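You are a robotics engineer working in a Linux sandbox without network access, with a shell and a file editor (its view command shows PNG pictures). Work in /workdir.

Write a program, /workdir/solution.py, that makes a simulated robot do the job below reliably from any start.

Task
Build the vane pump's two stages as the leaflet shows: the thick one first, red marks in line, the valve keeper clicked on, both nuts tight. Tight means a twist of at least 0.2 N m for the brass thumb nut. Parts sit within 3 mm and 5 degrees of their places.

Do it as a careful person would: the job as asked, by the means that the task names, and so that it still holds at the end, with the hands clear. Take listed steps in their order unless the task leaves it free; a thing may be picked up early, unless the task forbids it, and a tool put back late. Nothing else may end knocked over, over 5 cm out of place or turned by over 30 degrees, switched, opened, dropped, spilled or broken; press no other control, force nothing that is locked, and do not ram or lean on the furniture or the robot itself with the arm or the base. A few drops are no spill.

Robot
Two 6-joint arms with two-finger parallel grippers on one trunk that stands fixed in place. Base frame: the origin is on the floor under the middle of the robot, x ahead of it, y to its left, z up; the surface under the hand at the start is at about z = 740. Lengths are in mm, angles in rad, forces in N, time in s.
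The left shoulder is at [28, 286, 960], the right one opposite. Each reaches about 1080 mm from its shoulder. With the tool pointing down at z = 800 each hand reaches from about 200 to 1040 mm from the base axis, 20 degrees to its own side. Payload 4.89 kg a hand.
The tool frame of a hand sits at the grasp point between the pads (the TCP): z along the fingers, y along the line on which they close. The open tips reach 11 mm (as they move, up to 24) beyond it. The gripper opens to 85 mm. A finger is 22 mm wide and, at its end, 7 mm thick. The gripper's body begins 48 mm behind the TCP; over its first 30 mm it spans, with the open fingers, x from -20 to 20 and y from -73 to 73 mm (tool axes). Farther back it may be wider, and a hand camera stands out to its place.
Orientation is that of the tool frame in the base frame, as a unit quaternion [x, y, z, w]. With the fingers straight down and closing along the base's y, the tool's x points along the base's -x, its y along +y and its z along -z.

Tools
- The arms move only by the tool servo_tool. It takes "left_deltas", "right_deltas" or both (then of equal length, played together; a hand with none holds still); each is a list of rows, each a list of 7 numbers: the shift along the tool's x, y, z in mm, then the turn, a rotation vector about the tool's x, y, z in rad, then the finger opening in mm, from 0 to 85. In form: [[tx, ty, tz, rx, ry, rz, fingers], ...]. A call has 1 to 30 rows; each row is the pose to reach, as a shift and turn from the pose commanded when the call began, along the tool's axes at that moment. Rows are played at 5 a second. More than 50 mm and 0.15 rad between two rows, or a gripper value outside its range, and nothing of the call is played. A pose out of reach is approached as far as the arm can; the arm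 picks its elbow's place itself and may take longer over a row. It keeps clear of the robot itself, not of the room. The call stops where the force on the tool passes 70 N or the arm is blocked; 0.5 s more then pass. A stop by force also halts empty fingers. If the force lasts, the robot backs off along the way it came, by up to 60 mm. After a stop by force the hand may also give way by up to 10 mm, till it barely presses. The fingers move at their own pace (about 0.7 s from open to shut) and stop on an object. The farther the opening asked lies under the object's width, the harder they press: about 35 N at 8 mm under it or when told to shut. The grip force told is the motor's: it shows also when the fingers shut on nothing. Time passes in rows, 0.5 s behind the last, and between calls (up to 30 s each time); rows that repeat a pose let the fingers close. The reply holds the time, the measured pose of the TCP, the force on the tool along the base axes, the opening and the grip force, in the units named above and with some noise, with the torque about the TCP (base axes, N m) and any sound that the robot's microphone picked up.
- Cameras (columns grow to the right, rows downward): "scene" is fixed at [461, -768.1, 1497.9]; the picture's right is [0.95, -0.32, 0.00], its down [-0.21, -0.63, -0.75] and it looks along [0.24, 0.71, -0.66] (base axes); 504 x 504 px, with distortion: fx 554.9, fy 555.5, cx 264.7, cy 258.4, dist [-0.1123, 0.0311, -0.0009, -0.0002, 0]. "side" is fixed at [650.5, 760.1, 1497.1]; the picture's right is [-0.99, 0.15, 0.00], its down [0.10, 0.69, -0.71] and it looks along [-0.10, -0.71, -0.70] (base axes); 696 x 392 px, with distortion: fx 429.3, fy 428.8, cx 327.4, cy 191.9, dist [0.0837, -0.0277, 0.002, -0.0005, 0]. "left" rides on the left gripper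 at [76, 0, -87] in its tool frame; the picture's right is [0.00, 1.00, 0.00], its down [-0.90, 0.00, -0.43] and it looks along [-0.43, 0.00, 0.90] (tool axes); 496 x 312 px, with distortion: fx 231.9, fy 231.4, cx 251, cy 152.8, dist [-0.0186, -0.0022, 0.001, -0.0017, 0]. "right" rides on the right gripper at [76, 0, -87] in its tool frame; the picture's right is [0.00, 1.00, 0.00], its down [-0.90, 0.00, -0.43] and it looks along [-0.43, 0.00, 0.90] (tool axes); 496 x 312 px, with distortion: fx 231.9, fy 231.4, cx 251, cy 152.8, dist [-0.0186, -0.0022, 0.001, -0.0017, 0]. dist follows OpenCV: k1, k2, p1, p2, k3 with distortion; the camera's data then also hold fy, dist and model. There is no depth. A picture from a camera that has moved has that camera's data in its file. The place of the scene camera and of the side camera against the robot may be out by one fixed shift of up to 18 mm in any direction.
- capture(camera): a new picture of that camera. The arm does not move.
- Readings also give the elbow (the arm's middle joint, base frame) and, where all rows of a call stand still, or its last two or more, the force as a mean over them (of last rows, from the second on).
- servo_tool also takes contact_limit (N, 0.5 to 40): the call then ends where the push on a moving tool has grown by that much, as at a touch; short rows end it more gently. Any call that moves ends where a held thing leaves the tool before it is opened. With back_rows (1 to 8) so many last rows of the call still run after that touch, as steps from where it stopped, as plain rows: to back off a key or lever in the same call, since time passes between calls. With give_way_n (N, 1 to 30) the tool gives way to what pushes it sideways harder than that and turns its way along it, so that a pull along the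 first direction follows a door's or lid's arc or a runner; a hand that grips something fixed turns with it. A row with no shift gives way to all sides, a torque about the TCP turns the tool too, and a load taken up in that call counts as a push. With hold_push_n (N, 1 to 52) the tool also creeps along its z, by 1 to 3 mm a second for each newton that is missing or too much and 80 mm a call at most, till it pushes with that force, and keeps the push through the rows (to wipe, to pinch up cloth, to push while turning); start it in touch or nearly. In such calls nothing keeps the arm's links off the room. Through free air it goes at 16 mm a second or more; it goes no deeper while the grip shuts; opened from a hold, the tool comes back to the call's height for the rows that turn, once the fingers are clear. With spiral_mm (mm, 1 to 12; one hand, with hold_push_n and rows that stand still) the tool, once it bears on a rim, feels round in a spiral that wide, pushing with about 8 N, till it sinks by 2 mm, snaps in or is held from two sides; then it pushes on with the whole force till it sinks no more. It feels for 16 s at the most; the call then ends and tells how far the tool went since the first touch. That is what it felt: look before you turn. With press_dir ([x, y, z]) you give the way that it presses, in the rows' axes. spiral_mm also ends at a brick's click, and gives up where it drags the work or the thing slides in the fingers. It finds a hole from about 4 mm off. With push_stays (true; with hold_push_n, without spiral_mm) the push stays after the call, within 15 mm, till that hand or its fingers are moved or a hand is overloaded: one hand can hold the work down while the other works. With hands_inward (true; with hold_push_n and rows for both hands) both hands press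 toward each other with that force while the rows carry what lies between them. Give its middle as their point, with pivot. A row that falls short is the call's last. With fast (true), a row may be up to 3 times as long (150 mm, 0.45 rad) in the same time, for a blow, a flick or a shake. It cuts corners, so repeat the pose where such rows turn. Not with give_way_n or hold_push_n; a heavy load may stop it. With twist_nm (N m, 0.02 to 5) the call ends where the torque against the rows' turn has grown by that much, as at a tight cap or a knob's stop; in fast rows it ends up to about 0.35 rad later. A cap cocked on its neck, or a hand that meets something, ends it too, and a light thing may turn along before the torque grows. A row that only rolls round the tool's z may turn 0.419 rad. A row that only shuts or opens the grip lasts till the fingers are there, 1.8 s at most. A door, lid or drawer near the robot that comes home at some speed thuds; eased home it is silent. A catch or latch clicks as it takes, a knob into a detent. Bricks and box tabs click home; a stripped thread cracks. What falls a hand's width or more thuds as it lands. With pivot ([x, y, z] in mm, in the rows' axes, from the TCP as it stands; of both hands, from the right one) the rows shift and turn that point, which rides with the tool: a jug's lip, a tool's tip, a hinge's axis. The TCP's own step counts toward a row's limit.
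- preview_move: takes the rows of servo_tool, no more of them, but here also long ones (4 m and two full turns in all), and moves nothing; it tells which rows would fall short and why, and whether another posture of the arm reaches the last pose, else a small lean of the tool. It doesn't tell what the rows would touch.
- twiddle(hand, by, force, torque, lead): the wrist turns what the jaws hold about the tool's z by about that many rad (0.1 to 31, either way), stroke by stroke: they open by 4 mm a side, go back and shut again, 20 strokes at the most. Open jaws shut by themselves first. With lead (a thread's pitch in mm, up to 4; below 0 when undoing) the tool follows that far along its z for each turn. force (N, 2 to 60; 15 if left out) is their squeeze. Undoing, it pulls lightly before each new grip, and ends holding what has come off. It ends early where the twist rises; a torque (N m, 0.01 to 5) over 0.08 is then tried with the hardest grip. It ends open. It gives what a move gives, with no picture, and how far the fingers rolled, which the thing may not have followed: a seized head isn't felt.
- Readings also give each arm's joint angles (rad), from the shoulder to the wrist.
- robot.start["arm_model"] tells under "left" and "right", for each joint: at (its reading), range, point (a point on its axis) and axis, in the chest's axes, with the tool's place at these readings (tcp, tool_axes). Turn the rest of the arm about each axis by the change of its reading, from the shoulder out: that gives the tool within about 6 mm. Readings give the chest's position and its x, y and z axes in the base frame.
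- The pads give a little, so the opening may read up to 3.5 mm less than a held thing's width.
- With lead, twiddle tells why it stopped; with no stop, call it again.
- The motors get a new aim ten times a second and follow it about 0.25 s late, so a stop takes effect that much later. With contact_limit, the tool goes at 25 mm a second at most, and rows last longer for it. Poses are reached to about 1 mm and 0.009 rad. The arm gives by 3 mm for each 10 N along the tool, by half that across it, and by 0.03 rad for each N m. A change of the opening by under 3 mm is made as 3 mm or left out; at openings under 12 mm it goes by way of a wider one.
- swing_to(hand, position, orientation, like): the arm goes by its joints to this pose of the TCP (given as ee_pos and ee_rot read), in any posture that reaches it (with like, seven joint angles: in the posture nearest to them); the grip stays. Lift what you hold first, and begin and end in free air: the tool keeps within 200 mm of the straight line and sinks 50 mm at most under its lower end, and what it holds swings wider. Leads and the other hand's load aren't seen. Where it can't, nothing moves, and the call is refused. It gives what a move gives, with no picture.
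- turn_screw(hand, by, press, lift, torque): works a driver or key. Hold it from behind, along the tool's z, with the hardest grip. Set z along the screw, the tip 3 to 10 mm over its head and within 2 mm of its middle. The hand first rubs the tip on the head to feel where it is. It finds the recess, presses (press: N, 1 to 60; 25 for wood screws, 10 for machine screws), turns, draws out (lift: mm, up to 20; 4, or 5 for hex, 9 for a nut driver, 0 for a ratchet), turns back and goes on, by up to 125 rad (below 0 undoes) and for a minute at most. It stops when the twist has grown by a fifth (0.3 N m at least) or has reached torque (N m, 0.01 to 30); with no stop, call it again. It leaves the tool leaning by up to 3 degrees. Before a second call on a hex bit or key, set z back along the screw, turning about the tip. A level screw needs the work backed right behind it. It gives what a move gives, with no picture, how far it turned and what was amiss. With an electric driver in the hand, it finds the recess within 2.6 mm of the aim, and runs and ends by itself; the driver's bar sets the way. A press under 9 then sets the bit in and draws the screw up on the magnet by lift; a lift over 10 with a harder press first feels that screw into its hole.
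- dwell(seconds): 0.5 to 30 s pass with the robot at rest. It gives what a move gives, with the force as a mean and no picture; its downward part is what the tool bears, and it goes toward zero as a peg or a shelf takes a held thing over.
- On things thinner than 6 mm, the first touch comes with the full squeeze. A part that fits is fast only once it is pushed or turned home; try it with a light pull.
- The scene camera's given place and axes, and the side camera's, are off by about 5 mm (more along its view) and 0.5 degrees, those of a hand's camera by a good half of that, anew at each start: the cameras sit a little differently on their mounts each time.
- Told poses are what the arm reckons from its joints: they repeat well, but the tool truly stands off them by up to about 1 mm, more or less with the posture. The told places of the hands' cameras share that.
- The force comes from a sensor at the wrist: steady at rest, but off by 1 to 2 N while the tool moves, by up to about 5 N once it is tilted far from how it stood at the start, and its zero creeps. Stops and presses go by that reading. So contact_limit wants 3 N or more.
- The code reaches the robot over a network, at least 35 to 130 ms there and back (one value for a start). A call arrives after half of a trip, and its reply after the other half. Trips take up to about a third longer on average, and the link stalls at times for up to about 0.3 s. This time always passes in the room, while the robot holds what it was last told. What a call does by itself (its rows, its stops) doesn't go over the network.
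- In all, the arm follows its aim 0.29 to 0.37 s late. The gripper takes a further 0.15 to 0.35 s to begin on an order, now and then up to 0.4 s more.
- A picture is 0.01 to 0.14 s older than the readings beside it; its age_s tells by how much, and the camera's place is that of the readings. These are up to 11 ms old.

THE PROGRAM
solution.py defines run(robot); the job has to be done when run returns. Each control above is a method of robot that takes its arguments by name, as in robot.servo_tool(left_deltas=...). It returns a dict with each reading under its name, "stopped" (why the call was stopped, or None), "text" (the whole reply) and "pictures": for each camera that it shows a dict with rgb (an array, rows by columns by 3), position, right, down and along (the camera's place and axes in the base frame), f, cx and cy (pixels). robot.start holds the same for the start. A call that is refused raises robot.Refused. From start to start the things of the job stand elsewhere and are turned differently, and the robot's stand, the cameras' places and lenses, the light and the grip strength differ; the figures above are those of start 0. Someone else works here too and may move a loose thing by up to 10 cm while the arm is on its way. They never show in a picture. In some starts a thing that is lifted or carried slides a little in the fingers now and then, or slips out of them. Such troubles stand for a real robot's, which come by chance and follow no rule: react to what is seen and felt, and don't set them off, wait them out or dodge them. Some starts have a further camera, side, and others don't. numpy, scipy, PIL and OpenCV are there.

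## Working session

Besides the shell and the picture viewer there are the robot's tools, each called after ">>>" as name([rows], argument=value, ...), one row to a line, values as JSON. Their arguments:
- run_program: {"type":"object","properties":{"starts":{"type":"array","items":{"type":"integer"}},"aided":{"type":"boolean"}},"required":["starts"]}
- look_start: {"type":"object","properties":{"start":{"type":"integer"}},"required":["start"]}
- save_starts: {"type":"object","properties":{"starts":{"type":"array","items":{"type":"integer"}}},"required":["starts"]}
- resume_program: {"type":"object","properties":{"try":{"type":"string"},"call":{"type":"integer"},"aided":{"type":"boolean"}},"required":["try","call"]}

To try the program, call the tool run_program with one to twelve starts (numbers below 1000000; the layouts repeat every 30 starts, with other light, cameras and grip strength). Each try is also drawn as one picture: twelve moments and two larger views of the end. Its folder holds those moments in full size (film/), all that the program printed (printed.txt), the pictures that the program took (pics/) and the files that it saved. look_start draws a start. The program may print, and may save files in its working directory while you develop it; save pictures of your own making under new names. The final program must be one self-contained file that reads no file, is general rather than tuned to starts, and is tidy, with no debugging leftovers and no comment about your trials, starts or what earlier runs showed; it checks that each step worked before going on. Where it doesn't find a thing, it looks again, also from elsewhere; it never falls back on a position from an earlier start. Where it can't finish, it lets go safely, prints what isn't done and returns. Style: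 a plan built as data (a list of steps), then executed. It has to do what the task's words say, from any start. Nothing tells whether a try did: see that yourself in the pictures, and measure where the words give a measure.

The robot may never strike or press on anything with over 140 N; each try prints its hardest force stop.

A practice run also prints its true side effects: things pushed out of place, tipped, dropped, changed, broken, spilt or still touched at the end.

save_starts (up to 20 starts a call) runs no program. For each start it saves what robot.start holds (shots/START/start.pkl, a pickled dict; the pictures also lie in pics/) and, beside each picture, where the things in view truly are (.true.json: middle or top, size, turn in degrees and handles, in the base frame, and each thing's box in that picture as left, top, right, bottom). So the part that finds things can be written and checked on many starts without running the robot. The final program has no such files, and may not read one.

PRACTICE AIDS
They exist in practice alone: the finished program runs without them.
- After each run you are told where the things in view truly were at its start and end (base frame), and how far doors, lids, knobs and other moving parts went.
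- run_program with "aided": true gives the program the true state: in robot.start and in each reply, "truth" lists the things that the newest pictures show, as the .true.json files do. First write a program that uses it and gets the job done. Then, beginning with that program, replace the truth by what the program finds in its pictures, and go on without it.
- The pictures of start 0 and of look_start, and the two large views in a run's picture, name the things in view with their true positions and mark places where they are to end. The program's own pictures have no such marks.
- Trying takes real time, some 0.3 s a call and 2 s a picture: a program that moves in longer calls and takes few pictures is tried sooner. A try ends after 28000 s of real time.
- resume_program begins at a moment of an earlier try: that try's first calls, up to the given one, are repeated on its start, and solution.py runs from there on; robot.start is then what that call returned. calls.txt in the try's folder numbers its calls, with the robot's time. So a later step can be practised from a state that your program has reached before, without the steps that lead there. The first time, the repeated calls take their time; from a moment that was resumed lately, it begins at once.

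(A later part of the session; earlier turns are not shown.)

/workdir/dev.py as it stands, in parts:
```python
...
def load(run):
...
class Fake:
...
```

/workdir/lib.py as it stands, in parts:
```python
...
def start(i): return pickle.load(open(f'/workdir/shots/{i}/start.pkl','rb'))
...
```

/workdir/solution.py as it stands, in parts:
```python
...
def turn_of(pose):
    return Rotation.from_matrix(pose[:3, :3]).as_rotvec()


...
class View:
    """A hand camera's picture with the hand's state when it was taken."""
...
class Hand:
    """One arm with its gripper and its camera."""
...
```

```bash
cd /workdir; ls; cat mk.sh; cat src/10_geom.py src/20_view.py
```

```text
dev.py
lib.py
m1.py
m2.py
m3.py
m4.py
mk.sh
mot.py
pics
runs
shots
solution.py
src
st.py
start0
t1.py
t2.py
v
cat src/10_geom.py src/20_view.py src/30_parts.py src/40_hand.py src/x_exp1.py src/x_run.py src/dev_rec.py > solution.py
import itertools
from dataclasses import dataclass, field
from functools import cache, cached_property
from typing import NamedTuple

import cv2
import numpy as np
from numpy.linalg import inv, norm
from scipy import fft, ndimage
from scipy.spatial.transform import Rotation

TABLE = 740.0
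X, Y, Z = np.eye(3)


# ---------------------------------------------------------------- poses (4 x 4 matrices)

def shift(x=0.0, y=0.0, z=0.0):
    pose = np.eye(4)
    pose[:3, 3] = x, y, z
    return pose


def turn(vector):
    pose = np.eye(4)
    pose[:3, :3] = Rotation.from_rotvec(vector).as_matrix()
    return pose


def placed(x, y, z, yaw=0.0):
    return shift(x, y, z) @ turn(yaw * Z)


def carry(pose, points):
    return np.asarray(points, float) @ pose[:3, :3].T + pose[:3, 3]


def nudged(pose, twist, about):
    """The pose, turned about a point and shifted, both along the base axes."""
    return shift(*(about + twist[:3])) @ turn(twist[3:]) @ shift(*-about) @ pose


def turn_of(pose):
    return Rotation.from_matrix(pose[:3, :3]).as_rotvec()


def yaw_of(pose):
    return np.arctan2(pose[1, 0], pose[0, 0])


def wrap(angle):
    return (angle + np.pi) % (2 * np.pi) - np.pi


def unit(vector):
    return vector / (norm(vector, axis=-1, keepdims=True) + 1e-9)


DOWN = turn(np.pi * Y)


# ---------------------------------------------------------------- shapes

class Solid(NamedTuple):
    """A prism along z: a rectangle of half sizes a, b whose corners have the radius r."""
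    a: float
    b: float
    r: float
    z0: float
    z1: float
    x: float = 0.0
    y: float = 0.0

    def across(self, points):
        """Signed distance from the outline, seen along z."""
        u = abs(points[..., 0] - self.x) - self.a + self.r
        v = abs(points[..., 1] - self.y) - self.b + self.r
        return np.hypot(u.clip(0), v.clip(0)) + np.maximum(u, v).clip(None, 0) - self.r

    def farthest(self, direction):
        return (self.x, self.y) + np.sign(direction) * (self.a - self.r, self.b - self.r) + self.r * direction

    def corners(self):
        return np.array(list(itertools.product(
            (self.x - self.a, self.x + self.a), (self.y - self.b, self.y + self.b), (self.z0, self.z1))))

    def hides(self, points, eye):
        way = eye - points + 1e-9
        low, high = self.corners()[[0, -1]]
        first, second = (low + 0.05 - points) / way, (high - 0.05 - points) / way
        enter = np.minimum(first, second).max(1).clip(0)
        leave = np.maximum(first, second).min(1).clip(None, 1)
        along = np.linspace(enter, leave, 7)[..., None]
        return (enter < leave) & (self.across(points + along * way).min(0) < -0.1)


def disc(r, z0, z1, x=0.0, y=0.0):
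    return Solid(r, r, r, z0, z1, x, y)


def block(x0, x1, y0, y1, z0, z1):
    return Solid(abs(x1 - x0) / 2, abs(y1 - y0) / 2, 0.3, z0, z1, (x0 + x1) / 2, (y0 + y1) / 2)


@cache
def outline(solid):
    """Evenly spaced points of a solid's outline, and the outward directions there."""
    angles = (np.arange(200) + 0.5) * np.pi / 100
    path = solid.farthest(np.c_[np.cos(angles), np.sin(angles)])
    path = np.vstack([path, path[:1]])
    length = np.r_[0, norm(np.diff(path, axis=0), axis=1).cumsum()]
    count = 4 * round(np.sqrt(length[-1]) * 1.1)
    at = (np.arange(count) + 0.5) * length[-1] / count
    points = np.c_[np.interp(at, length, path[:, 0]), np.interp(at, length, path[:, 1])]
    outward = np.c_[[solid.across(points + step) - solid.across(points - step) for step in 0.05 * np.eye(2)]].T
    return points, unit(outward)


@dataclass(frozen=True)
class Shape:
    """Solids, and holes or prints of which only the rims are seen."""
    solids: tuple
    holes: tuple = ()
    notches: tuple = ()

    @cached_property
    def height(self):
        return max(solid.z1 for solid in self.solids)

    @cached_property
    def middle(self):
        return np.array([0, 0, self.solids[0].z1 / 2])

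    @cached_property
    def radius(self):
        return max(np.hypot(abs(s.x) + s.a - s.r, abs(s.y) + s.b - s.r) + s.r for s in self.solids)

    @cached_property
    def rims(self):
        """Each rim's solid, points, outward directions and whether a wall stands under it."""
        rims = []
        for solid in self.solids + self.holes + self.notches:
            points, outward = outline(solid)
            keep = np.ones(len(points), bool)
            if solid in self.notches:
                keep = self.solids[0].across(points) < -0.7
            elif solid in self.solids:
                for notch in self.notches:
                    keep &= notch.across(points) > 0.7
            rims.append((solid, points[keep], outward[keep], solid in self.solids))
        return rims

    def edges(self, eye):
        """Points and directions of the edges that an eye at this place sees."""
        points, along = [], []
        for solid, rim, outward, walled in self.rims:
            sight = eye[:2] - rim
            wall = (sight * outward).sum(1) * (solid.z1 - solid.z0) * walled
            broad = wall > 1.8 * norm(eye - (solid.x, solid.y, solid.z1))
            for z, facing in ((solid.z1, eye[2] > solid.z1), (solid.z0, eye[2] < solid.z0)):
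                keep = broad | facing
                points.append(np.c_[rim, np.full(len(rim), z)][keep])
                along.append(np.c_[-outward[:, 1], outward[:, 0], np.zeros(len(rim))][keep])
            if broad.any():
                count = max(2, round(np.sqrt(solid.z1 - solid.z0) * 1.5))
                heights = solid.z0 + (np.arange(count) + 0.5) / count * (solid.z1 - solid.z0)
                for side in (1, -1):
                    flank = np.array([solid.x, solid.y])
                    for _ in range(3):
                        flank = solid.farthest(unit(flank - eye[:2])[::-1] * (side, -side))
                    points.append(np.c_[np.tile(flank, (count, 1)), heights])
                    along.append(np.tile(Z, (count, 1)))
        points, along = np.vstack(points), np.vstack(along)
        seen = ~self.hides(points, eye)
        return points[seen], along[seen]

    def hides(self, points, eye):
        return np.any([solid.hides(points, eye) for solid in self.solids], axis=0)


class Body(NamedTuple):
    shape: Shape
    pose: np.ndarray

    @property
    def middle(self):
        return carry(self.pose, self.shape.middle)

    def hides(self, points, eye):
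        back = inv(self.pose)
        return self.shape.hides(carry(back, points), carry(back, eye))


def tip_reach(opening):
    """How far the finger tips reach beyond the TCP; they swing on an arc."""
    return np.sqrt(57.15 ** 2 - (opening / 2 - 5.1) ** 2) - 32.2


@cache
def gripper(opening):
    """The hand in its tool frame: pads, fingers, links, body, wrist and, last, the camera."""
    tip, half = tip_reach(opening), opening / 2
    fingers = [block(-wide, wide, side * half, side * (half + thick), back, front)
               for wide, thick, back, front in ((11, 7, tip - 12, tip), (11, 14, tip - 36, tip - 12),
                                                (14, 32, -48, tip - 36))
               for side in (1, -1)]
    return Shape((*fingers, block(-20, 20, -73, 73, -78, -48), Solid(38, 60, 36, -170, -78),
                  block(38, 100, -24, 24, -125, -70)))


# ---------------------------------------------------------------- pictures

class View:
    """A hand camera's picture with the hand's state when it was taken."""

    def __init__(self, hand, picture):
        self.hand, self.tool, self.rgb = hand, hand.pose, picture["rgb"]
        self.fingers = Body(Shape(gripper(round(hand.opening)).solids[:-2]), hand.pose)
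        self.told = shift(*picture["position"])
        self.told[:3, :3] = Rotation.from_matrix(np.c_[picture["right"], picture["down"], picture["along"]]).as_matrix()
        self.focal = np.array([picture["f"], picture.get("fy", picture["f"])])
        self.centre = np.array([picture["cx"], picture["cy"]])
        self.dist = np.array(picture.get("dist", [0.0] * 5), float)

    @property
    def pose(self):
        return self.told @ self.hand.mount

    @property
    def eye(self):
        return self.pose[:3, 3]

    def project(self, points):
        local = carry(inv(self.pose), points)
        depth = local[..., 2].clip(1)
        x, y = (local[..., 0] / depth).clip(-2, 2), (local[..., 1] / depth).clip(-2, 2)
        k1, k2, p1, p2, k3 = self.dist
        r = x * x + y * y
        scale = 1 + r * (k1 + r * (k2 + r * k3))
        bent = np.stack([x * scale + 2 * p1 * x * y + p2 * (r + 2 * x * x),
                         y * scale + 2 * p2 * x * y + p1 * (r + 2 * y * y)], -1)
        return bent * self.focal + self.centre

    def inside(self, pixels):
        return ((pixels > 3) & (pixels < np.array(self.rgb.shape[1::-1]) - 4)).all(-1)

    def sees(self, points, others=()):
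        seen = self.inside(self.project(points))
        for body in (self.fingers, *others):
            seen &= ~body.hides(points, self.eye)
        return seen

    @cached_property
    def smooth(self):
        return cv2.GaussianBlur(self.rgb.astype(np.float32), (0, 0), 0.6)

    @cached_property
    def faint(self):
        """For each pixel, the slope of brightness that grain and soft shadows reach."""
        grey = self.smooth.mean(2)
        grain = np.median(abs(cv2.Sobel(grey, -1, 1, 0, scale=1 / 8)))
        return 2.0 * grain + 0.02 * cv2.GaussianBlur(grey, (0, 0), 2)

    @cached_property
    def grain_of_edges(self):
        """For each pixel, a vector of length 0 to 1 at twice the angle of the edge there."""
        gx, gy = (cv2.Sobel(self.smooth, -1, *order, scale=1 / 8) for order in ((1, 0), (0, 1)))
        xx, yy, xy = (gx * gx).mean(2), (gy * gy).mean(2), (gx * gy).mean(2)
        power = xx + yy
        strongest = cv2.dilate(power, np.ones((5, 5), np.uint8))
        return np.dstack([yy - xx, -2 * xy]) / (0.7 * power + 0.3 * strongest + self.faint ** 2)[..., None]

    def edges(self, body, others=()):
        """The body's visible edge points in the base frame, and their directions."""
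        points, along = body.shape.edges(carry(inv(body.pose), self.eye))
        points, along = carry(body.pose, points), along @ body.pose[:3, :3].T
        seen = self.sees(points, others)
        return points[seen], along[seen]

    def agreement(self, points, along):
        """How well the picture's edges run along the given ones, point by point."""
        pixels = self.project(points)
        way = unit(self.project(points + 0.2 * along) - pixels)
        found = sample(self.grain_of_edges, pixels)
        return found[..., 0] * (way[..., 0] ** 2 - way[..., 1] ** 2) + found[..., 1] * 2 * way[..., 0] * way[..., 1]

    def nearest_edges(self, pixels, normals, reach):
        """Distance along each normal to the best edge within reach, and how distinct that is."""
        steps = np.arange(-reach - 1, reach + 1.01, 0.25)
        strip = sample(self.smooth, pixels[:, None] + steps[:, None] * normals[:, None], cv2.INTER_CUBIC)
        slope, steps = norm(strip[:, 4:] - strip[:, :-4], axis=2) / np.sqrt(3), steps[2:-2]
        before, at, after = slope[:, :-2], slope[:, 1:-1], slope[:, 2:]
        merit = at * ((at >= before) & (at >= after)) * np.exp(-(steps[1:-1] / reach) ** 2)
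        best = np.arange(len(pixels)), merit.argmax(1)
        between = 0.5 * (before - after)[best] / np.minimum((before - 2 * at + after)[best], -1e-6)
        strength = at[best] ** 2 * (merit[best] > 0)
        return (steps[1:-1][best[1]] + 0.25 * between.clip(-1, 1),
                strength / (strength + 4 * sample(self.faint, pixels) ** 2 + 1e-6))


def sample(image, pixels, method=cv2.INTER_LINEAR):
    flat = pixels.reshape(-1, 2).astype(np.float32)
    padded = np.pad(flat, ((0, 1024 - len(flat) % 1024), (0, 0))).reshape(-1, 1024, 2)
    values = cv2.remap(image, padded, None, method).reshape(-1, *image.shape[2:])
    return values[:len(flat)].reshape(pixels.shape[:-1] + image.shape[2:])


def match(views, body, others=()):
    """The share of the body's edges that the views bear out."""
    found = np.concatenate([view.agreement(*view.edges(body, others)) for view in views])
    return found.sum() / max(len(found), 12)


def freedom(shifts=(), turns=()):
    """The ways in which a pose may be out: shifts and turns, each as long as is likely."""
    return np.array([[*way, 0, 0, 0] for way in shifts] + [[0, 0, 0, *way] for way in turns], float).T


ON_TABLE = freedom((5 * X, 5 * Y, 0.3 * Z), (0.2 * Z,))
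MOUNT_ERROR = np.array([3, 3, 3, 0.005, 0.005, 0.005])


def refine(views, body, free=ON_TABLE, others=(), reaches=(4, 3, 2, 1.5, 1.5), calibrate=False):
    """Draws the body's edges onto those of the views. With calibrate, the camera's mount gives too."""
    count = free.shape[1]
    state = np.zeros(count + 6 * calibrate)
    hand, start, mount = views[0].hand, body, views[0].hand.mount
    for reach in reaches:
        slopes, misses, weights = [], [], []
        for view in views:
            points, along = view.edges(body, others)
            pixels = view.project(points)
            normals = unit(view.project(points + 0.2 * along) - pixels)[:, ::-1] * (1, -1)
            miss, weight = view.nearest_edges(pixels, normals, reach)
            pull = np.stack([((view.project(points + 0.1 * axis) - pixels) * normals).sum(1) for axis in (X, Y, Z)], 1) * 10
            slope = np.c_[pull, np.cross(points - body.middle, pull)] @ free
            if calibrate:
                axes = view.pose[:3, :3]
                slope = np.c_[slope, -np.c_[pull @ axes, np.cross(points - view.eye, pull) @ axes] * MOUNT_ERROR]
            slopes.append(slope), misses.append(miss), weights.append(weight)
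        slope, miss, weight = np.vstack(slopes), np.concatenate(misses), np.concatenate(weights)
        step = np.zeros_like(state)
        for scale in reach * np.array([1, 0.5, 0.3, 0.25]):
            trust = weight / (1 + ((miss - slope @ step) / scale) ** 2) / reach ** 2 * 4
            step = np.linalg.solve(slope.T * trust @ slope + np.eye(len(state)), slope.T @ (trust * miss) - state)
        state += step
        body = Body(body.shape, nudged(start.pose, free @ state[:count], start.middle))
        if calibrate:
            hand.mount = mount @ nudged(np.eye(4), state[count:] * MOUNT_ERROR, np.zeros(3))
    return body
```

```bash
cd /workdir; cat src/30_parts.py src/40_hand.py src/x_exp1.py src/x_run.py src/dev_rec.py dev.py
```

```text
# ---------------------------------------------------------------- the pump and its parts

STUD, STUD_TOP, SHAFT_Y, SHAFT_TOP, PIN_Y, PORT_X = 36.0, 138.0, 3.5, 91.0, -17.0, 82.0

BASE = Shape((Solid(50, 29, 16, 10, 28), disc(14, 10, 30, PORT_X), Solid(120, 55, 1, 9.9, 10, 15),
              disc(2.9, 28, STUD_TOP, STUD), disc(2.9, 28, STUD_TOP, -STUD), Solid(3.5, 5, 2.5, 28, SHAFT_TOP, 0, SHAFT_Y)),
             (disc(9, 10, 30, PORT_X), block(-55, 55, -50.2, -35.8, 10, 10.3)))


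def plate(height, hole, *more):
    return Shape((Solid(46, 29, 16, 0, height), *more),
                 (disc(3.7, 0, height, STUD), disc(3.7, 0, height, -STUD), hole))


def rotor(height):
    return Shape((disc(17.9, 0, height),), (Solid(4, 5.5, 3.2, 0, height),),
                 (block(7.8, 20, -3, 3, 0, height), block(-20, -7.8, -3, 3, 0, height)))


SHAPES = {
    "thick stator": plate(26, disc(22, 0, 26)),
    "thin stator": plate(18, disc(22, 0, 18)),
    "black middle plate": plate(10, disc(6.25, 0, 10, 0, SHAFT_Y)),
    "silver end plate": plate(12, disc(6.25, 0, 12, 0, SHAFT_Y), disc(2.5, 12, 30, 0, PIN_Y)),
    "thick rotor": rotor(25.6),
    "thin rotor": rotor(17.6),
    "long vane": Shape((block(-6, 6, -2.5, 2.5, 0, 25),)),
    "short vane": Shape((block(-6, 6, -2.5, 2.5, 0, 17),)),
    "exhaust valve": Shape((disc(6, 2, 11), disc(9.5, 0, 2)), (disc(3, 0, 11),)),
    "valve keeper": Shape((disc(7, 0, 12),)),
    "spacer sleeve": Shape((disc(7, 0, 26),), (disc(3.8, 0, 26),)),
    "blue oil baffle": Shape((Solid(49, 22, 8, 0, 4),), (disc(3.7, 0, 4, STUD), disc(3.7, 0, 4, -STUD))),
    "brass thumb nut": Shape((disc(12.8, 0, 14),), (disc(3.3, 0, 14),)),
    "inlet strainer": Shape((disc(11, 22, 30), disc(8, 0, 22)), (disc(6.7, 0, 30),)),
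}


# ---------------------------------------------------------------- the arms

class Hand:
    """One arm with its gripper and its camera."""

    def __init__(self, robot, side):
        self.robot, self.side = robot, side
        self.sign = 1 if side == "left" else -1
        self.root = np.add(robot.start["chest position"], robot.start["arm_model"][side]["point"][0])
        self.mount = np.eye(4)
        self.pump = None
        self.read(robot.start)
        self.asked = min(self.opening, 85.0)

    def read(self, reply):
        side = self.side
        self.reply = reply
        self.pose = shift(*reply[f"{side}_ee_pos"])
        self.pose[:3, :3] = Rotation.from_quat(reply[f"{side}_ee_rot"]).as_matrix()
        self.opening = reply[f"{side}_grip_width"]
        self.force = np.array(reply.get(f"{side}_mean force", reply[f"{side}_ft_force"]))
        return reply

    @property
    def place(self):
        return self.pose[:3, 3]

    def posture(self, pose):
        """For a tool pose: the way from shoulder to wrist, the arm's heading and the last joint's angle."""
        wrist = carry(pose, -242 * Z) - self.root
        heading = np.arctan2(wrist[1], wrist[0]) + self.sign * np.arcsin(min(1, 133.5 / norm(wrist[:2])))
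        across = np.array([-np.sin(heading), np.cos(heading), 0])
        outward = unit(np.cross(pose[:3, 2], across))
        stretch = norm(wrist - 100 * outward - across * (wrist @ across))
        roll = np.arctan2(np.cross(outward, pose[:3, 0]) @ pose[:3, 2], -outward @ pose[:3, 0])
        return stretch, heading, roll

    def reaches(self, pose):
        stretch, _, roll = self.posture(pose)
        return 230 < stretch < 802 and abs(roll) < 2.9

    def play(self, poses, opening=None, **options):
        """One servo call through the given poses."""
        self.asked = self.asked if opening is None else float(np.clip(opening, 0, 85))
        steps = [inv(self.pose) @ pose for pose in poses]
        rows = [[*step[:3, 3].tolist(), *turn_of(step).tolist(), self.asked] for step in steps]
        return self.read(self.robot.servo_tool(**{f"{self.side}_deltas": rows}, **options))

    def line(self, start, goal, stride):
        """Poses along a straight line; the tool turns the way that keeps the last joint in its range."""
        swing = sum(self.posture(goal)[1:]) - sum(self.posture(start)[1:])
        rest = turn_of(inv(turn(swing * Z) @ start) @ goal)
        way = goal[:3, 3] - start[:3, 3]
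        count = int(max(norm(way) / stride, (abs(swing) + norm(rest)) / 0.135)) + 1
        poses = []
        for share in np.arange(1, count + 1) / count:
            pose = turn(share * swing * Z) @ start @ turn(share * rest)
            pose[:3, 3] = start[:3, 3] + share * way
            poses.append(pose)
        return poses

    def move(self, *goals, opening=None, stride=40.0, rest=1, **options):
        """Goes through the goals in straight lines. Tells why it stopped short, or None."""
        poses = [self.pose]
        for goal in goals:
            poses += self.line(poses[-1], goal, stride)
        poses = poses[1:] + poses[-1:] * rest
        while poses:
            turned = np.cumsum([norm(turn_of(inv(a) @ b)) for a, b in zip([self.pose] + poses, poses)])
            count = min(30, (turned < 2.4).sum())
            stopped = self.play(poses[:count], opening, **options)["stopped"]
            if stopped:
                return stopped
            poses = poses[count:]
        return None

    def settle(self, goal):
        """Works off what a move has left of its goal."""
        for _ in range(3):
            if norm(self.place - goal[:3, 3]) < 0.2 and norm(turn_of(inv(self.pose) @ goal)) < 0.004:
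                break
            self.move(goal)

    def grip(self, opening):
        self.play([self.pose] * 3, opening)

    def look(self):
        return View(self, self.robot.capture(camera=self.side)["pictures"][self.side])


def P(*a):
    print(*[np.round(x, 2) if isinstance(x, (np.ndarray, float)) else x for x in a])


def extra(r):
    return [l for l in r["text"].split("\n") if not l.startswith(("left_", "right_", "chest", "time", "left joints", "right joints"))]


PUMP0 = placed(671, 20, 740, np.radians(-90.3))
MOUNTS = {"left": (1.96, .3, -2.08, .00293, .00072, .00393), "right": (1.1, 1.78, 3.58, -.00166, .00252, .00068)}
PUMPS = {"left": placed(671.72, 19.33, 741.07, np.radians(-90.25)), "right": placed(669.84, 20.94, 740.45, np.radians(-90.21))}
TR = {"thick stator": [(794, 77, 740, 89)], "thick rotor": [(742, 375, 740, -115)], "long vane": [(483, -172, 748, -73), (495, -210, 748, -73)],
      "thin stator": [(489, 97, 740, 104)], "thin rotor": [(610, 193, 740, -106)], "short vane": [(609, -363, 740, -20), (676, -195, 740, 0)],
      "black middle plate": [(712, 251, 740, 8)], "silver end plate": [(527, 326, 740, 4)], "exhaust valve": [(487, 0, 740, 0)],
      "inlet strainer": [(808, -395, 740, 0)], "blue oil baffle": [(753, -270, 754, -108)], "spacer sleeve": [(578, 56, 740, 0), (666, -376, 740, 0)],
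      "valve keeper": [(610, -221, 740, 0)], "brass thumb nut": [(565, -51, 740, 0), (742, -172, 740, 0)]}
HIGH = 950


def up(pose, z):
    return shift(0, 0, z - pose[2, 3]) @ pose


def travel(h, goal, **kw):
    s = h.move(up(h.pose, max(HIGH, h.place[2])), up(goal, HIGH), goal, **kw)
    if s: P("travel stopped", s)


def pick(h, name, k, tip, width, flip, dx=0, pitch=0, gap=12):
    x, y, z, yaw = TR[name][k]
    sh = SHAPES[name]
    body = Body(sh, placed(x + (1.8 if h.sign > 0 else 0), y, z + 0.7, np.radians(yaw)))
    G = placed(dx, 0, tip, np.pi * flip) @ turn(pitch * Y) @ DOWN @ shift(0, 0, -tip_reach(width))
    hov = shift(0, 0, sh.height - tip + 25) @ body.pose @ G
    travel(h, hov, opening=width + gap)
    h.robot.note("hover", name=name, pose=body.pose)
    v = h.look()
    b = refine([v], body, freedom((5 * X, 5 * Y, 0.3 * Z), (0.2 * Z,) if sh.solids[0].a != sh.solids[0].b or sh.notches else ()))
    P(name, "seen", b.pose[:3, 3], np.degrees(yaw_of(b.pose)), "match", match([v], b))
    goal = b.pose @ G
    h.move(shift(0, 0, sh.height - tip + 3) @ goal)
    P(" descend", h.move(goal, stride=5, contact_limit=5, rest=1))
    h.settle(goal)
    P(" err", h.place - goal[:3, 3])
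    h.robot.note("around", name=name, pose=b.pose)
    v = h.look()
    b2 = refine([v], b, freedom((2 * X, 2 * Y, 0.3 * Z), (0.05 * Z,) if sh.solids[0].a != sh.solids[0].b or sh.notches else ()))
    P(" again", b2.pose[:3, 3] - b.pose[:3, 3], "match", match([v], b2))
    h.grip(width - 9)
    P(" grip", h.opening, h.reply[h.side + "_finger_force"], h.force)
    H = inv(h.pose) @ b2.pose
    H[1, 3] = 0
    P(" lift", h.move(shift(0, 0, 30) @ h.pose, stride=10), h.opening, h.force)
    return inhand(h, name, H)


def inhand(h, name, H):
    sh = SHAPES[name]
    h.robot.note("held", name=name, H=H)
    v = h.look()
    ax = h.pose[:3, :3].T
    b = refine([v], Body(sh, h.pose @ H), freedom((1 * ax[0], .2 * ax[1], .5 * ax[2]), (0.01 * ax[1], 0.005 * ax[2])), reaches=(3, 2, 1.5, 1.5))
    H2 = inv(h.pose) @ b.pose
    P(" in hand", H[:3, 3], "->", H2[:3, 3], np.degrees(turn_of(H2 @ inv(H))), "match", match([v], b))
    return H2


def lower(h, goal, limit=6, stride=4):
    s = h.move(goal, stride=stride, contact_limit=limit, rest=2)
    P(" lower", "STOP" if s else "free", h.place - goal[:3, 3], h.force, h.reply[h.side + "_moment"], extra(h.reply) if not s else "")
    return s


def put(h, name, H, seat, entry, stop, opening):
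    target = h.pump @ seat
    goal = target @ inv(H)
    above = shift(0, 0, entry - seat[2, 3] + 4) @ goal
    travel(h, above)
    H = inhand(h, name, H)
    goal = target @ inv(H)
    h.settle(shift(0, 0, entry - seat[2, 3] + 3) @ goal)
    P(" above", (h.place - goal[:3, 3]), h.force)
    if not lower(h, shift(0, 0, max(stop, entry - seat[2, 3] - 6)) @ goal, stride=2):
        lower(h, shift(0, 0, stop) @ goal)
    if opening:
        let_go(h, name, target, opening)


def let_go(h, name, target, opening):
    h.grip(opening)
    P(" open", h.opening, h.force, extra(h.reply))
    h.move(up(h.pose, 740 + STUD_TOP + 35), stride=15)
    h.robot.note("placed", name=name, pose=target)
    v = h.look()
    for t in h.reply.get("truth", []):
        if t["name"] == name: P("   truth", t["centre"], t["yaw"], t["tilt"], t["foot_top_z"])
    P(" call", h.robot.n)


def hands(robot):
    L, R = Hand(robot, "left"), Hand(robot, "right")
    for h in (L, R):
        h.mount = nudged(np.eye(4), np.array(MOUNTS[h.side]), np.zeros(3)); h.pump = PUMPS[h.side]
    return L, R


def park(h):
    h.move(up(h.pose, max(HIGH, h.place[2])), shift(400, 480 * h.sign, 1000) @ DOWN)


def run(robot):
    L, R = hands(robot)
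    park(R)
    g = placed(672, 19, 960, 1.57) @ DOWN
    L.move(g, rest=4)
    C = shift(76, 0, -87.4) @ turn(np.array([-.349, -.349, 1.5446]))
    T0 = L.look().told @ inv(C)
    print("first", T0[:3, 3] - g[:3, 3], turn_of(inv(g) @ T0) * 1000)
    cmd = np.zeros(6)
    def step(d, n=1, hold=1, **kw):
        d = np.array(list(d) + [0] * (6 - len(d)), float)
        rows = [[*(d * (k + 1) / n).tolist(), 85.0] for k in range(n)]
        L.read(robot.servo_tool(left_deltas=rows + rows[-1:] * hold, **kw))
        cmd[:] += d
        D = inv(T0) @ L.look().told @ inv(C)
        print(np.round(cmd[:3], 1), np.round(cmd[3:] * 1000), "err", np.round(D[:3, 3] - cmd[:3], 2), np.round((turn_of(D) - cmd[3:]) * 1000, 1))
    for _ in range(1): step([0, 0, 0])
    for _ in range(5): step([0.25, 0, 0])
    for _ in range(3): step([-0.25, 0, 0])
    for _ in range(4): step([0, 0.25, 0])
    for _ in range(2): step([0, 0, 0, 0.002, 0.002, 0.002])
    print("updown")
    for d in (3, -3, 30, -30): step([0, 0, d])
    print("no hold")
    for d in (30, -30): step([d, 0, 0], 1, 0)
    print("limit")
    for d in (10, -10): step([0, 0, d], 5, contact_limit=5)
    print("long hold")
    for d in (10, -10): step([0, 0, d], 1, 15)


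# ---- development recorder
import pickle as _pickle


class _Rec:
    def __init__(self, robot):
        self._r, self.start, self.Refused, self.n = robot, robot.start, robot.Refused, 0
        self._f = open("rec.pkl", "wb")
        self._put("start", {}, robot.start)

    def _put(self, name, kw, reply):
        r = dict(reply)
        r["pictures"] = {k: dict(p, rgb=cv2.imencode(".png", p["rgb"])[1]) for k, p in reply.get("pictures", {}).items()}
        _pickle.dump((name, kw, r), self._f)
        self._f.flush()

    def note(self, label, **kw):
        _pickle.dump(("note", dict(kw, label=label), {}), self._f)

    def __getattr__(self, name):
        fn = getattr(self._r, name)

        def call(**kw):
            reply = fn(**kw)
            self.n += 1
            self._put(name, kw, reply)
            return reply
        return call


_run = run


def run(robot):
    _run(_Rec(robot))
import pickle, cv2, numpy as np, glob
from lib import grid, save
def load(run):
    run=glob.glob(f'/workdir/runs/{run}*')[0]; out=[]
    with open(run+'/rec.pkl','rb') as f:
        while True:
            try: n,kw,r=pickle.load(f)
            except (EOFError,pickle.UnpicklingError): break
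            for p in r.get('pictures',{}).values(): p['rgb']=cv2.imdecode(p['rgb'],1)
            out.append((n,kw,r))
    return out
class Fake:
    def __init__(s,start): s.start=start
def overlay(v,bodies,size=110,s=3,ctr=None,others=(),gain=1):
    im=cv2.resize(np.clip(v.rgb*float(gain),0,255).astype(np.uint8),None,fx=s,fy=s,interpolation=cv2.INTER_CUBIC)
    for b,col in zip(bodies,[(255,0,0),(0,255,0),(0,255,255)]*20):
        for u,w in v.project(v.edges(b,others)[0]): cv2.circle(im,(int(((u+.5)*s-.5)*8),int(((w+.5)*s-.5)*8)),6,col,-1,cv2.LINE_AA,3)
    c=v.project(bodies[0].middle) if ctr is None else ctr
    return cv2.getRectSubPix(im,(int(size*s),int(size*s)),(float(c[0]*s),float(c[1]*s)))
```

```bash
cd /workdir; cat lib.py; cat t1.py; ls runs runs/007*; ls start0/pics; cat shots/0/pics/*left*.true.json | head -c 2500
```

```text
import numpy as np, cv2, pickle, json, glob
from scipy.spatial.transform import Rotation as Rot
class Cam:
    def __init__(s,p):
        s.rgb=p.get('rgb'); s.pos=np.array(p['position'],float)
        s.R=np.array([p['right'],p['down'],p['along']],float)
        s.K=np.array([[p['f'],0,p['cx']],[0,p.get('fy',p['f']),p['cy']],[0,0,1.]])
        s.d=np.array(p.get('dist',[0]*5),float)
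    def proj(s,P):
        P=np.asarray(P,float); q=(P-s.pos)@s.R.T
        x=q[...,0]/q[...,2]; y=q[...,1]/q[...,2]; r=x*x+y*y
        k1,k2,p1,p2,k3=s.d; g=1+k1*r+k2*r*r+k3*r**3
        xd=x*g+2*p1*x*y+p2*(r+2*x*x); yd=y*g+p1*(r+2*y*y)+2*p2*x*y
        return np.stack([s.K[0,0]*xd+s.K[0,2],s.K[1,1]*yd+s.K[1,2]],-1)
    def ray(s,uv):
        uv=np.asarray(uv,float); n=cv2.undistortPoints(uv.reshape(-1,1,2),s.K,s.d).reshape(-1,2)
        d=np.c_[n,np.ones(len(n))]@s.R
        return d.reshape(uv.shape[:-1]+(3,))
    def onz(s,uv,z):
        d=s.ray(uv); return s.pos+d*((z-s.pos[2])/d[...,2:3])
def tri(obs):
    A=np.zeros((3,3));b=np.zeros(3)
    for c,uv in obs:
        d=c.ray(uv); d/=np.linalg.norm(d); M=np.eye(3)-np.outer(d,d); A+=M;b+=M@c.pos
    return np.linalg.solve(A,b)
def start(i): return pickle.load(open(f'/workdir/shots/{i}/start.pkl','rb'))
def truth(i):
    T={}
    for f in glob.glob(f'/workdir/shots/{i}/pics/*.true.json'):
        for t in json.load(open(f))['things']: T[(t['name'],tuple(t['centre']))]=t
    return [T[k] for k in sorted(T)]
def loadcam(png):
    p=json.load(open(png[:-4]+'.json')); p['rgb']=cv2.imread(png)[...,::-1].copy(); return Cam(p)
def ortho(c,x0,x1,y0,y1,z,s=2,interp=cv2.INTER_CUBIC):
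    X,Y=np.meshgrid(np.arange(x1,x0,-1/s),np.arange(y1,y0,-1/s),indexing='ij')
    uv=c.proj(np.stack([X,Y,np.full_like(X,z)],-1)).astype(np.float32)
    return cv2.remap(c.rgb,uv[...,0],uv[...,1],interp)
def save(n,rgb,s=1):
    if s!=1: rgb=cv2.resize(rgb,None,fx=s,fy=s,interpolation=cv2.INTER_CUBIC)
    cv2.imwrite(f'/workdir/v/{n}.png',rgb[...,::-1] if rgb.ndim==3 else rgb)
def pk(run,name):
    r=pickle.load(open(f'/workdir/runs/{run}/{name}.pkl','rb')); c=Cam(list(r['pictures'].values())[0]); c.r=r; return c
def crop(c,w,h,s,cx=251,cy=153):
    return cv2.resize(c.rgb[max(0,cy-h//2):cy+h//2,max(0,cx-w//2):cx+w//2],None,fx=s,fy=s,interpolation=cv2.INTER_CUBIC)
def grid(ims,n):
    H=max(i.shape[0] for i in ims); W=max(i.shape[1] for i in ims)
    ims=[np.pad(i if i.ndim==3 else np.dstack([i]*3),((0,H-i.shape[0]),(0,W-i.shape[1]),(0,0))) for i in ims]
    ims+= [ims[0]*0]*(-len(ims)%n)
    return np.vstack([np.hstack(ims[k:k+n]) for k in range(0,len(ims),n)])
def patch(c,ctr,yaw,z,hx,hy,s=6,gridmm=0,gain=None):
    """rectified view in the part's frame: columns = part x, rows = -part y"""
    u=np.arange(-hx,hx+1e-6,1/s); v=np.arange(hy,-hy-1e-6,-1/s); U,V=np.meshgrid(u,v)
    cs,sn=np.cos(yaw),np.sin(yaw)
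    P=np.stack([ctr[0]+cs*U-sn*V,ctr[1]+sn*U+cs*V,np.full_like(U,z)],-1)
    uv=c.proj(P).astype(np.float32); im=cv2.remap(c.rgb,uv[...,0],uv[...,1],cv2.INTER_CUBIC)
    if gain: im=np.clip(im.astype(float)*gain,0,255).astype(np.uint8)
    if gridmm:
        o=im.copy()
        for x in np.arange(-(hx//gridmm)*gridmm,hx+.1,gridmm): cv2.line(o,(int(round((x+hx)*s)),0),(int(round((x+hx)*s)),9999),(255,0,0) if x==0 else (0,255,255),1)
        for y in np.arange(-(hy//gridmm)*gridmm,hy+.1,gridmm): cv2.line(o,(0,int(round((hy-y)*s))),(9999,int(round((hy-y)*s))),(255,0,0) if y==0 else (0,255,255),1)
        im=cv2.addWeighted(im,.7,o,.3,0)
    return im
import solution as S, numpy as np
from lib import *
from dev import *
class F: start=start(0)
L,R=S.hands(F)
np.set_printoptions(precision=2,suppress=True)
for h in (L,R):
    V=[]
    for k in range(11):
        c=pk('006_start0',h.side+str(k)); v=S.View(h,c.r['pictures'][h.side]); 
        n=np.eye(4); n[:3,:3]=np.c_[[0,1,0],[-.902,0,-.431],[-.431,0,.902]]; n[:3,3]=[76,0,-87]
        h.pose=v.told@np.linalg.inv(n); V.append(S.View(h,c.r['pictures'][h.side]))
    for sub in (range(11),(0,2,4),(0,2,4,5,7),(0,1,2,3,4),(0,2,4,8),(0,2,4,9),(0,4,8,9),(0,2,4,5,7,8,9)):
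        h.mount=np.eye(4); W=[V[i] for i in sub]
        b=S.refine(W,S.Body(S.BASE,S.PUMP0),S.freedom((5*S.X,5*S.Y,1*S.Z),(.1*S.Z,)),reaches=(8,6,4,3,2,1.5,1.5,1.2),calibrate=True)
        print(b.pose[:3,3],np.degrees(S.yaw_of(b.pose)).round(2),h.mount[:3,3],S.turn_of(h.mount)*1000,S.match(W,b).round(2),'at tip',S.carry(h.mount,[0,20,130])-[0,20,130])
    save(h.side,grid([overlay(V[i],[b],200,3.5) for i in (0,2,8,9)],2))
runs:
002_start1
004_start0
005_start0
006_start0
007_start0
008_start0
009_start0

runs/007_start0:
calls.txt
film
film.png
pics
printed.txt
rec.pkl
solution.py
000_left.json
000_left.png
000_right.json
000_right.png
000_scene.json
000_scene.png
000_side.json
000_side.png
{"time_s": 0.0, "things": [{"name": "thick stator", "centre": [794.0, 77.0, 753.0], "size": [92.0, 58.0, 26.0], "yaw": 89.0, "tilt": 0, "foot_top_z": [740.0, 766.0], "box": [184, 204, 230, 234]}, {"name": "thick rotor", "centre": [742.0, 375.0, 753.0], "size": [35.0, 35.0, 26.0], "yaw": -115.0, "tilt": 0, "foot_top_z": [740.0, 766.0], "box": [345, 188, 365, 205]}, {"name": "long vane", "centre": [483.0, -172.0, 761.0], "size": [12.0, 5.0, 25.0], "yaw": -73.0, "tilt": 0, "foot_top_z": [748.0, 773.0], "box": [17, 60, 37, 67]}, {"name": "long vane", "centre": [495.0, -210.0, 761.0], "size": [12.0, 5.0, 25.0], "yaw": -73.0, "tilt": 0, "foot_top_z": [748.0, 773.0], "box": [-4, 69, 16, 76]}, {"name": "thin stator", "centre": [489.0, 97.0, 749.0], "size": [92.0, 58.0, 18.0], "yaw": 104.0, "tilt": 0, "foot_top_z": [740.0, 758.0], "box": [172, 39, 236, 90]}, {"name": "thin rotor", "centre": [610.0, 193.0, 749.0], "size": [35.0, 35.0, 18.0], "yaw": -106.0, "tilt": 0, "foot_top_z": [740.0, 758.0], "box": [254, 126, 276, 149]}, {"name": "short vane", "centre": [609.0, -363.0, 749.0], "size": [12.0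, 5.0, 17.0], "yaw": -20.0, "tilt": 0, "foot_top_z": [740.0, 757.0]}, {"name": "short vane", "centre": [676.0, -195.0, 749.0], "size": [12.0, 5.0, 17.0], "yaw": 0.0, "tilt": 0, "foot_top_z": [740.0, 757.0], "box": [57, 165, 67, 175]}, {"name": "black middle plate", "centre": [712.0, 251.0, 745.0], "size": [92.0, 58.0, 10.0], "yaw": 8.0, "tilt": 0, "foot_top_z": [740.0, 750.0], "box": [277, 162, 308, 205]}, {"name": "silver end plate", "centre": [527.0, 326.0, 755.0], "size": [92.0, 58.0, 30.0], "yaw": 4.0, "tilt": 0, "foot_top_z": [740.0, 770.0], "box": [326, 60, 368, 119]}, {"name": "exhaust valve", "centre": [487.0, 0.0, 745.0], "size": [19.0, 19.0, 11.0], "yaw": 132.0, "tilt": 0, "foot_top_z": [740.0, 751.0], "box": [138, 58, 152, 71]}, {"name": "inlet strainer", "centre": [808.0, -395.0, 755.0], "size": [22.0, 21.0, 30.0], "yaw": 89.0, "tilt": 0, "foot_top_z": [740.0, 770.0], "box": [-9, 216, 2, 231]}, {"name": "blue oil baffle", "centre": [753.0, -270.0, 756.0], "size": [98.0, 44.0, 4.0], "yaw": -108.0, "tilt": 0, "foot_top_z": [754.0, 758.0], "box": [11, 190, 63, 218]}, {"name": "spacer sleeve", "centre": [578.0, 56.0, 753.0], "size": [14.0, 14.0, 26.0], "yaw": -20.0, "tilt": 0, "foot_top_z": [740.0, 766.0], "box": [178, 115, 191, 127]}, {"name": "spacer sleeve", "centre": [666.0, -376.0, 753.0], "size": [14.0, 14.0, 26.0], "yaw": 99.0, "tilt": 0, "foot_top_z": [740.0, 
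```

View /workdir/start0/pics/000_scene.png

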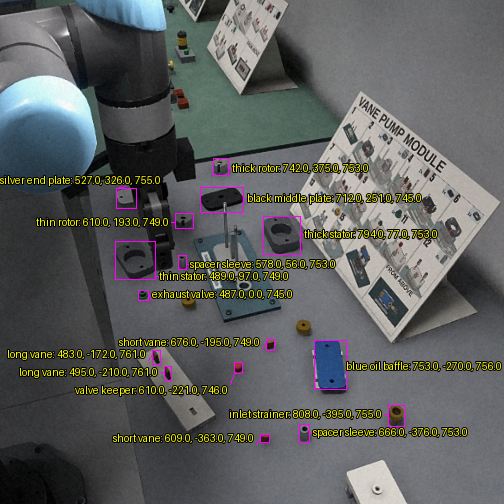

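```bash
cd /workdir; cat > t3.py <<'E'
import solution as S, numpy as np
from lib import *
from dev import *
np.set_printoptions(precision=2,suppress=True,linewidth=150)
for i in range(0,30,3):
    st=start(i)
    o=[]
    for side in ('left','right'):
        h=S.Hand(Fake(st),side); v=S.View(h,st['pictures'][side]); C=np.linalg.inv(h.pose)@v.told
        o+= [C[:3,3],S.turn_of(C)*1000]
    print(i,*o, st['pictures']['left']['f'], list(st['pictures']), st['chest position'])
R=load('007')
print(R[3][0],R[3][2].keys(), R[3][2]['pictures'].keys()); print(R[3][2]['text'][:1500])
E
python t3.py
```

```text
0 [ 75.53  -0.37 -87.35] [-350.06 -349.51 1544.35] [ 76.6  -0.7 -87.6] [-349.32 -352.14 1544.35] 231.9 ['scene', 'right', 'left', 'side'] [0.1, 0.1, 960.0]
3 [ 77.13  -0.2  -87.25] [-347.48 -348.53 1541.03] [ 76.4    0.62 -87.9 ] [-349.78 -349.11 1541.92] 231.9 ['scene', 'right', 'left', 'side'] [0.0, 0.0, 960.1]
6 [ 75.45   0.25 -87.1 ] [-349.42 -350.35 1542.59] [ 76.35  -0.35 -87.61] [-348.25 -348.32 1543.78] 231.9 ['scene', 'right', 'left', 'side'] [0.1, 0.1, 960.0]
9 [ 76.   -0.6 -87. ] [-349.46 -349.54 1541.67] [ 76.33  -0.23 -87.35] [-347.93 -349.3  1540.68] 231.9 ['scene', 'right', 'left', 'side'] [0.0, -0.0, 959.8]
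12 [ 76.8    0.45 -87.1 ] [-348.89 -348.11 1541.31] [ 75.8    0.07 -87.3 ] [-349.46 -348.92 1541.84] 231.9 ['scene', 'right', 'left', 'side'] [-0.1, -0.1, 960.1]
15 [ 77.2   0.3 -87. ] [-348.25 -349.55 1541.56] [ 75.9    0.23 -87.7 ] [-347.44 -349.78 1542.98] 231.9 ['scene', 'right', 'left', 'side'] [-0.1, 0.0, 960.1]
18 [ 76.9   -0.15 -86.8 ] [-350.42 -349.16 1542.14] [ 76.5    0.65 -87.7 ] [-349.96 -348.22 1542.52] 231.9 ['scene', 'right', 'left', 'side'] [-0.0, -0.1, 960.0]
21 [ 75.8  -0.1 -87.2] [-348.87 -349.1  1541.24] [ 76.6  -0.4 -87.5] [-349.15 -348.42 1541.37] 231.9 ['scene', 'right', 'left', 'side'] [0.0, 0.1, 960.0]
24 [ 76.8   0.7 -86.8] [-349.9  -346.34 1542.2 ] [ 75.7   0.2 -87.4] [-350.67 -347.12 1542.12] 231.9 ['scene', 'right', 'left', 'side'] [0.0, 0.1, 960.0]
27 [ 75.6    0.65 -87.1 ] [-348.86 -347.93 1542.16] [ 76.1   -0.25 -87.7 ] [-349.36 -348.35 1542.91] 231.9 ['scene', 'right', 'left', 'side'] [-0.0, 0.1, 960.0]Traceback (most recent call last):
  File "/workdir/t3.py", line 13, in <module>
    print(R[3][0],R[3][2].keys(), R[3][2]['pictures'].keys()); print(R[3][2]['text'][:1500])
                                  ~~~~~~~^^^^^^^^^^^^
KeyError: 'pictures'
```

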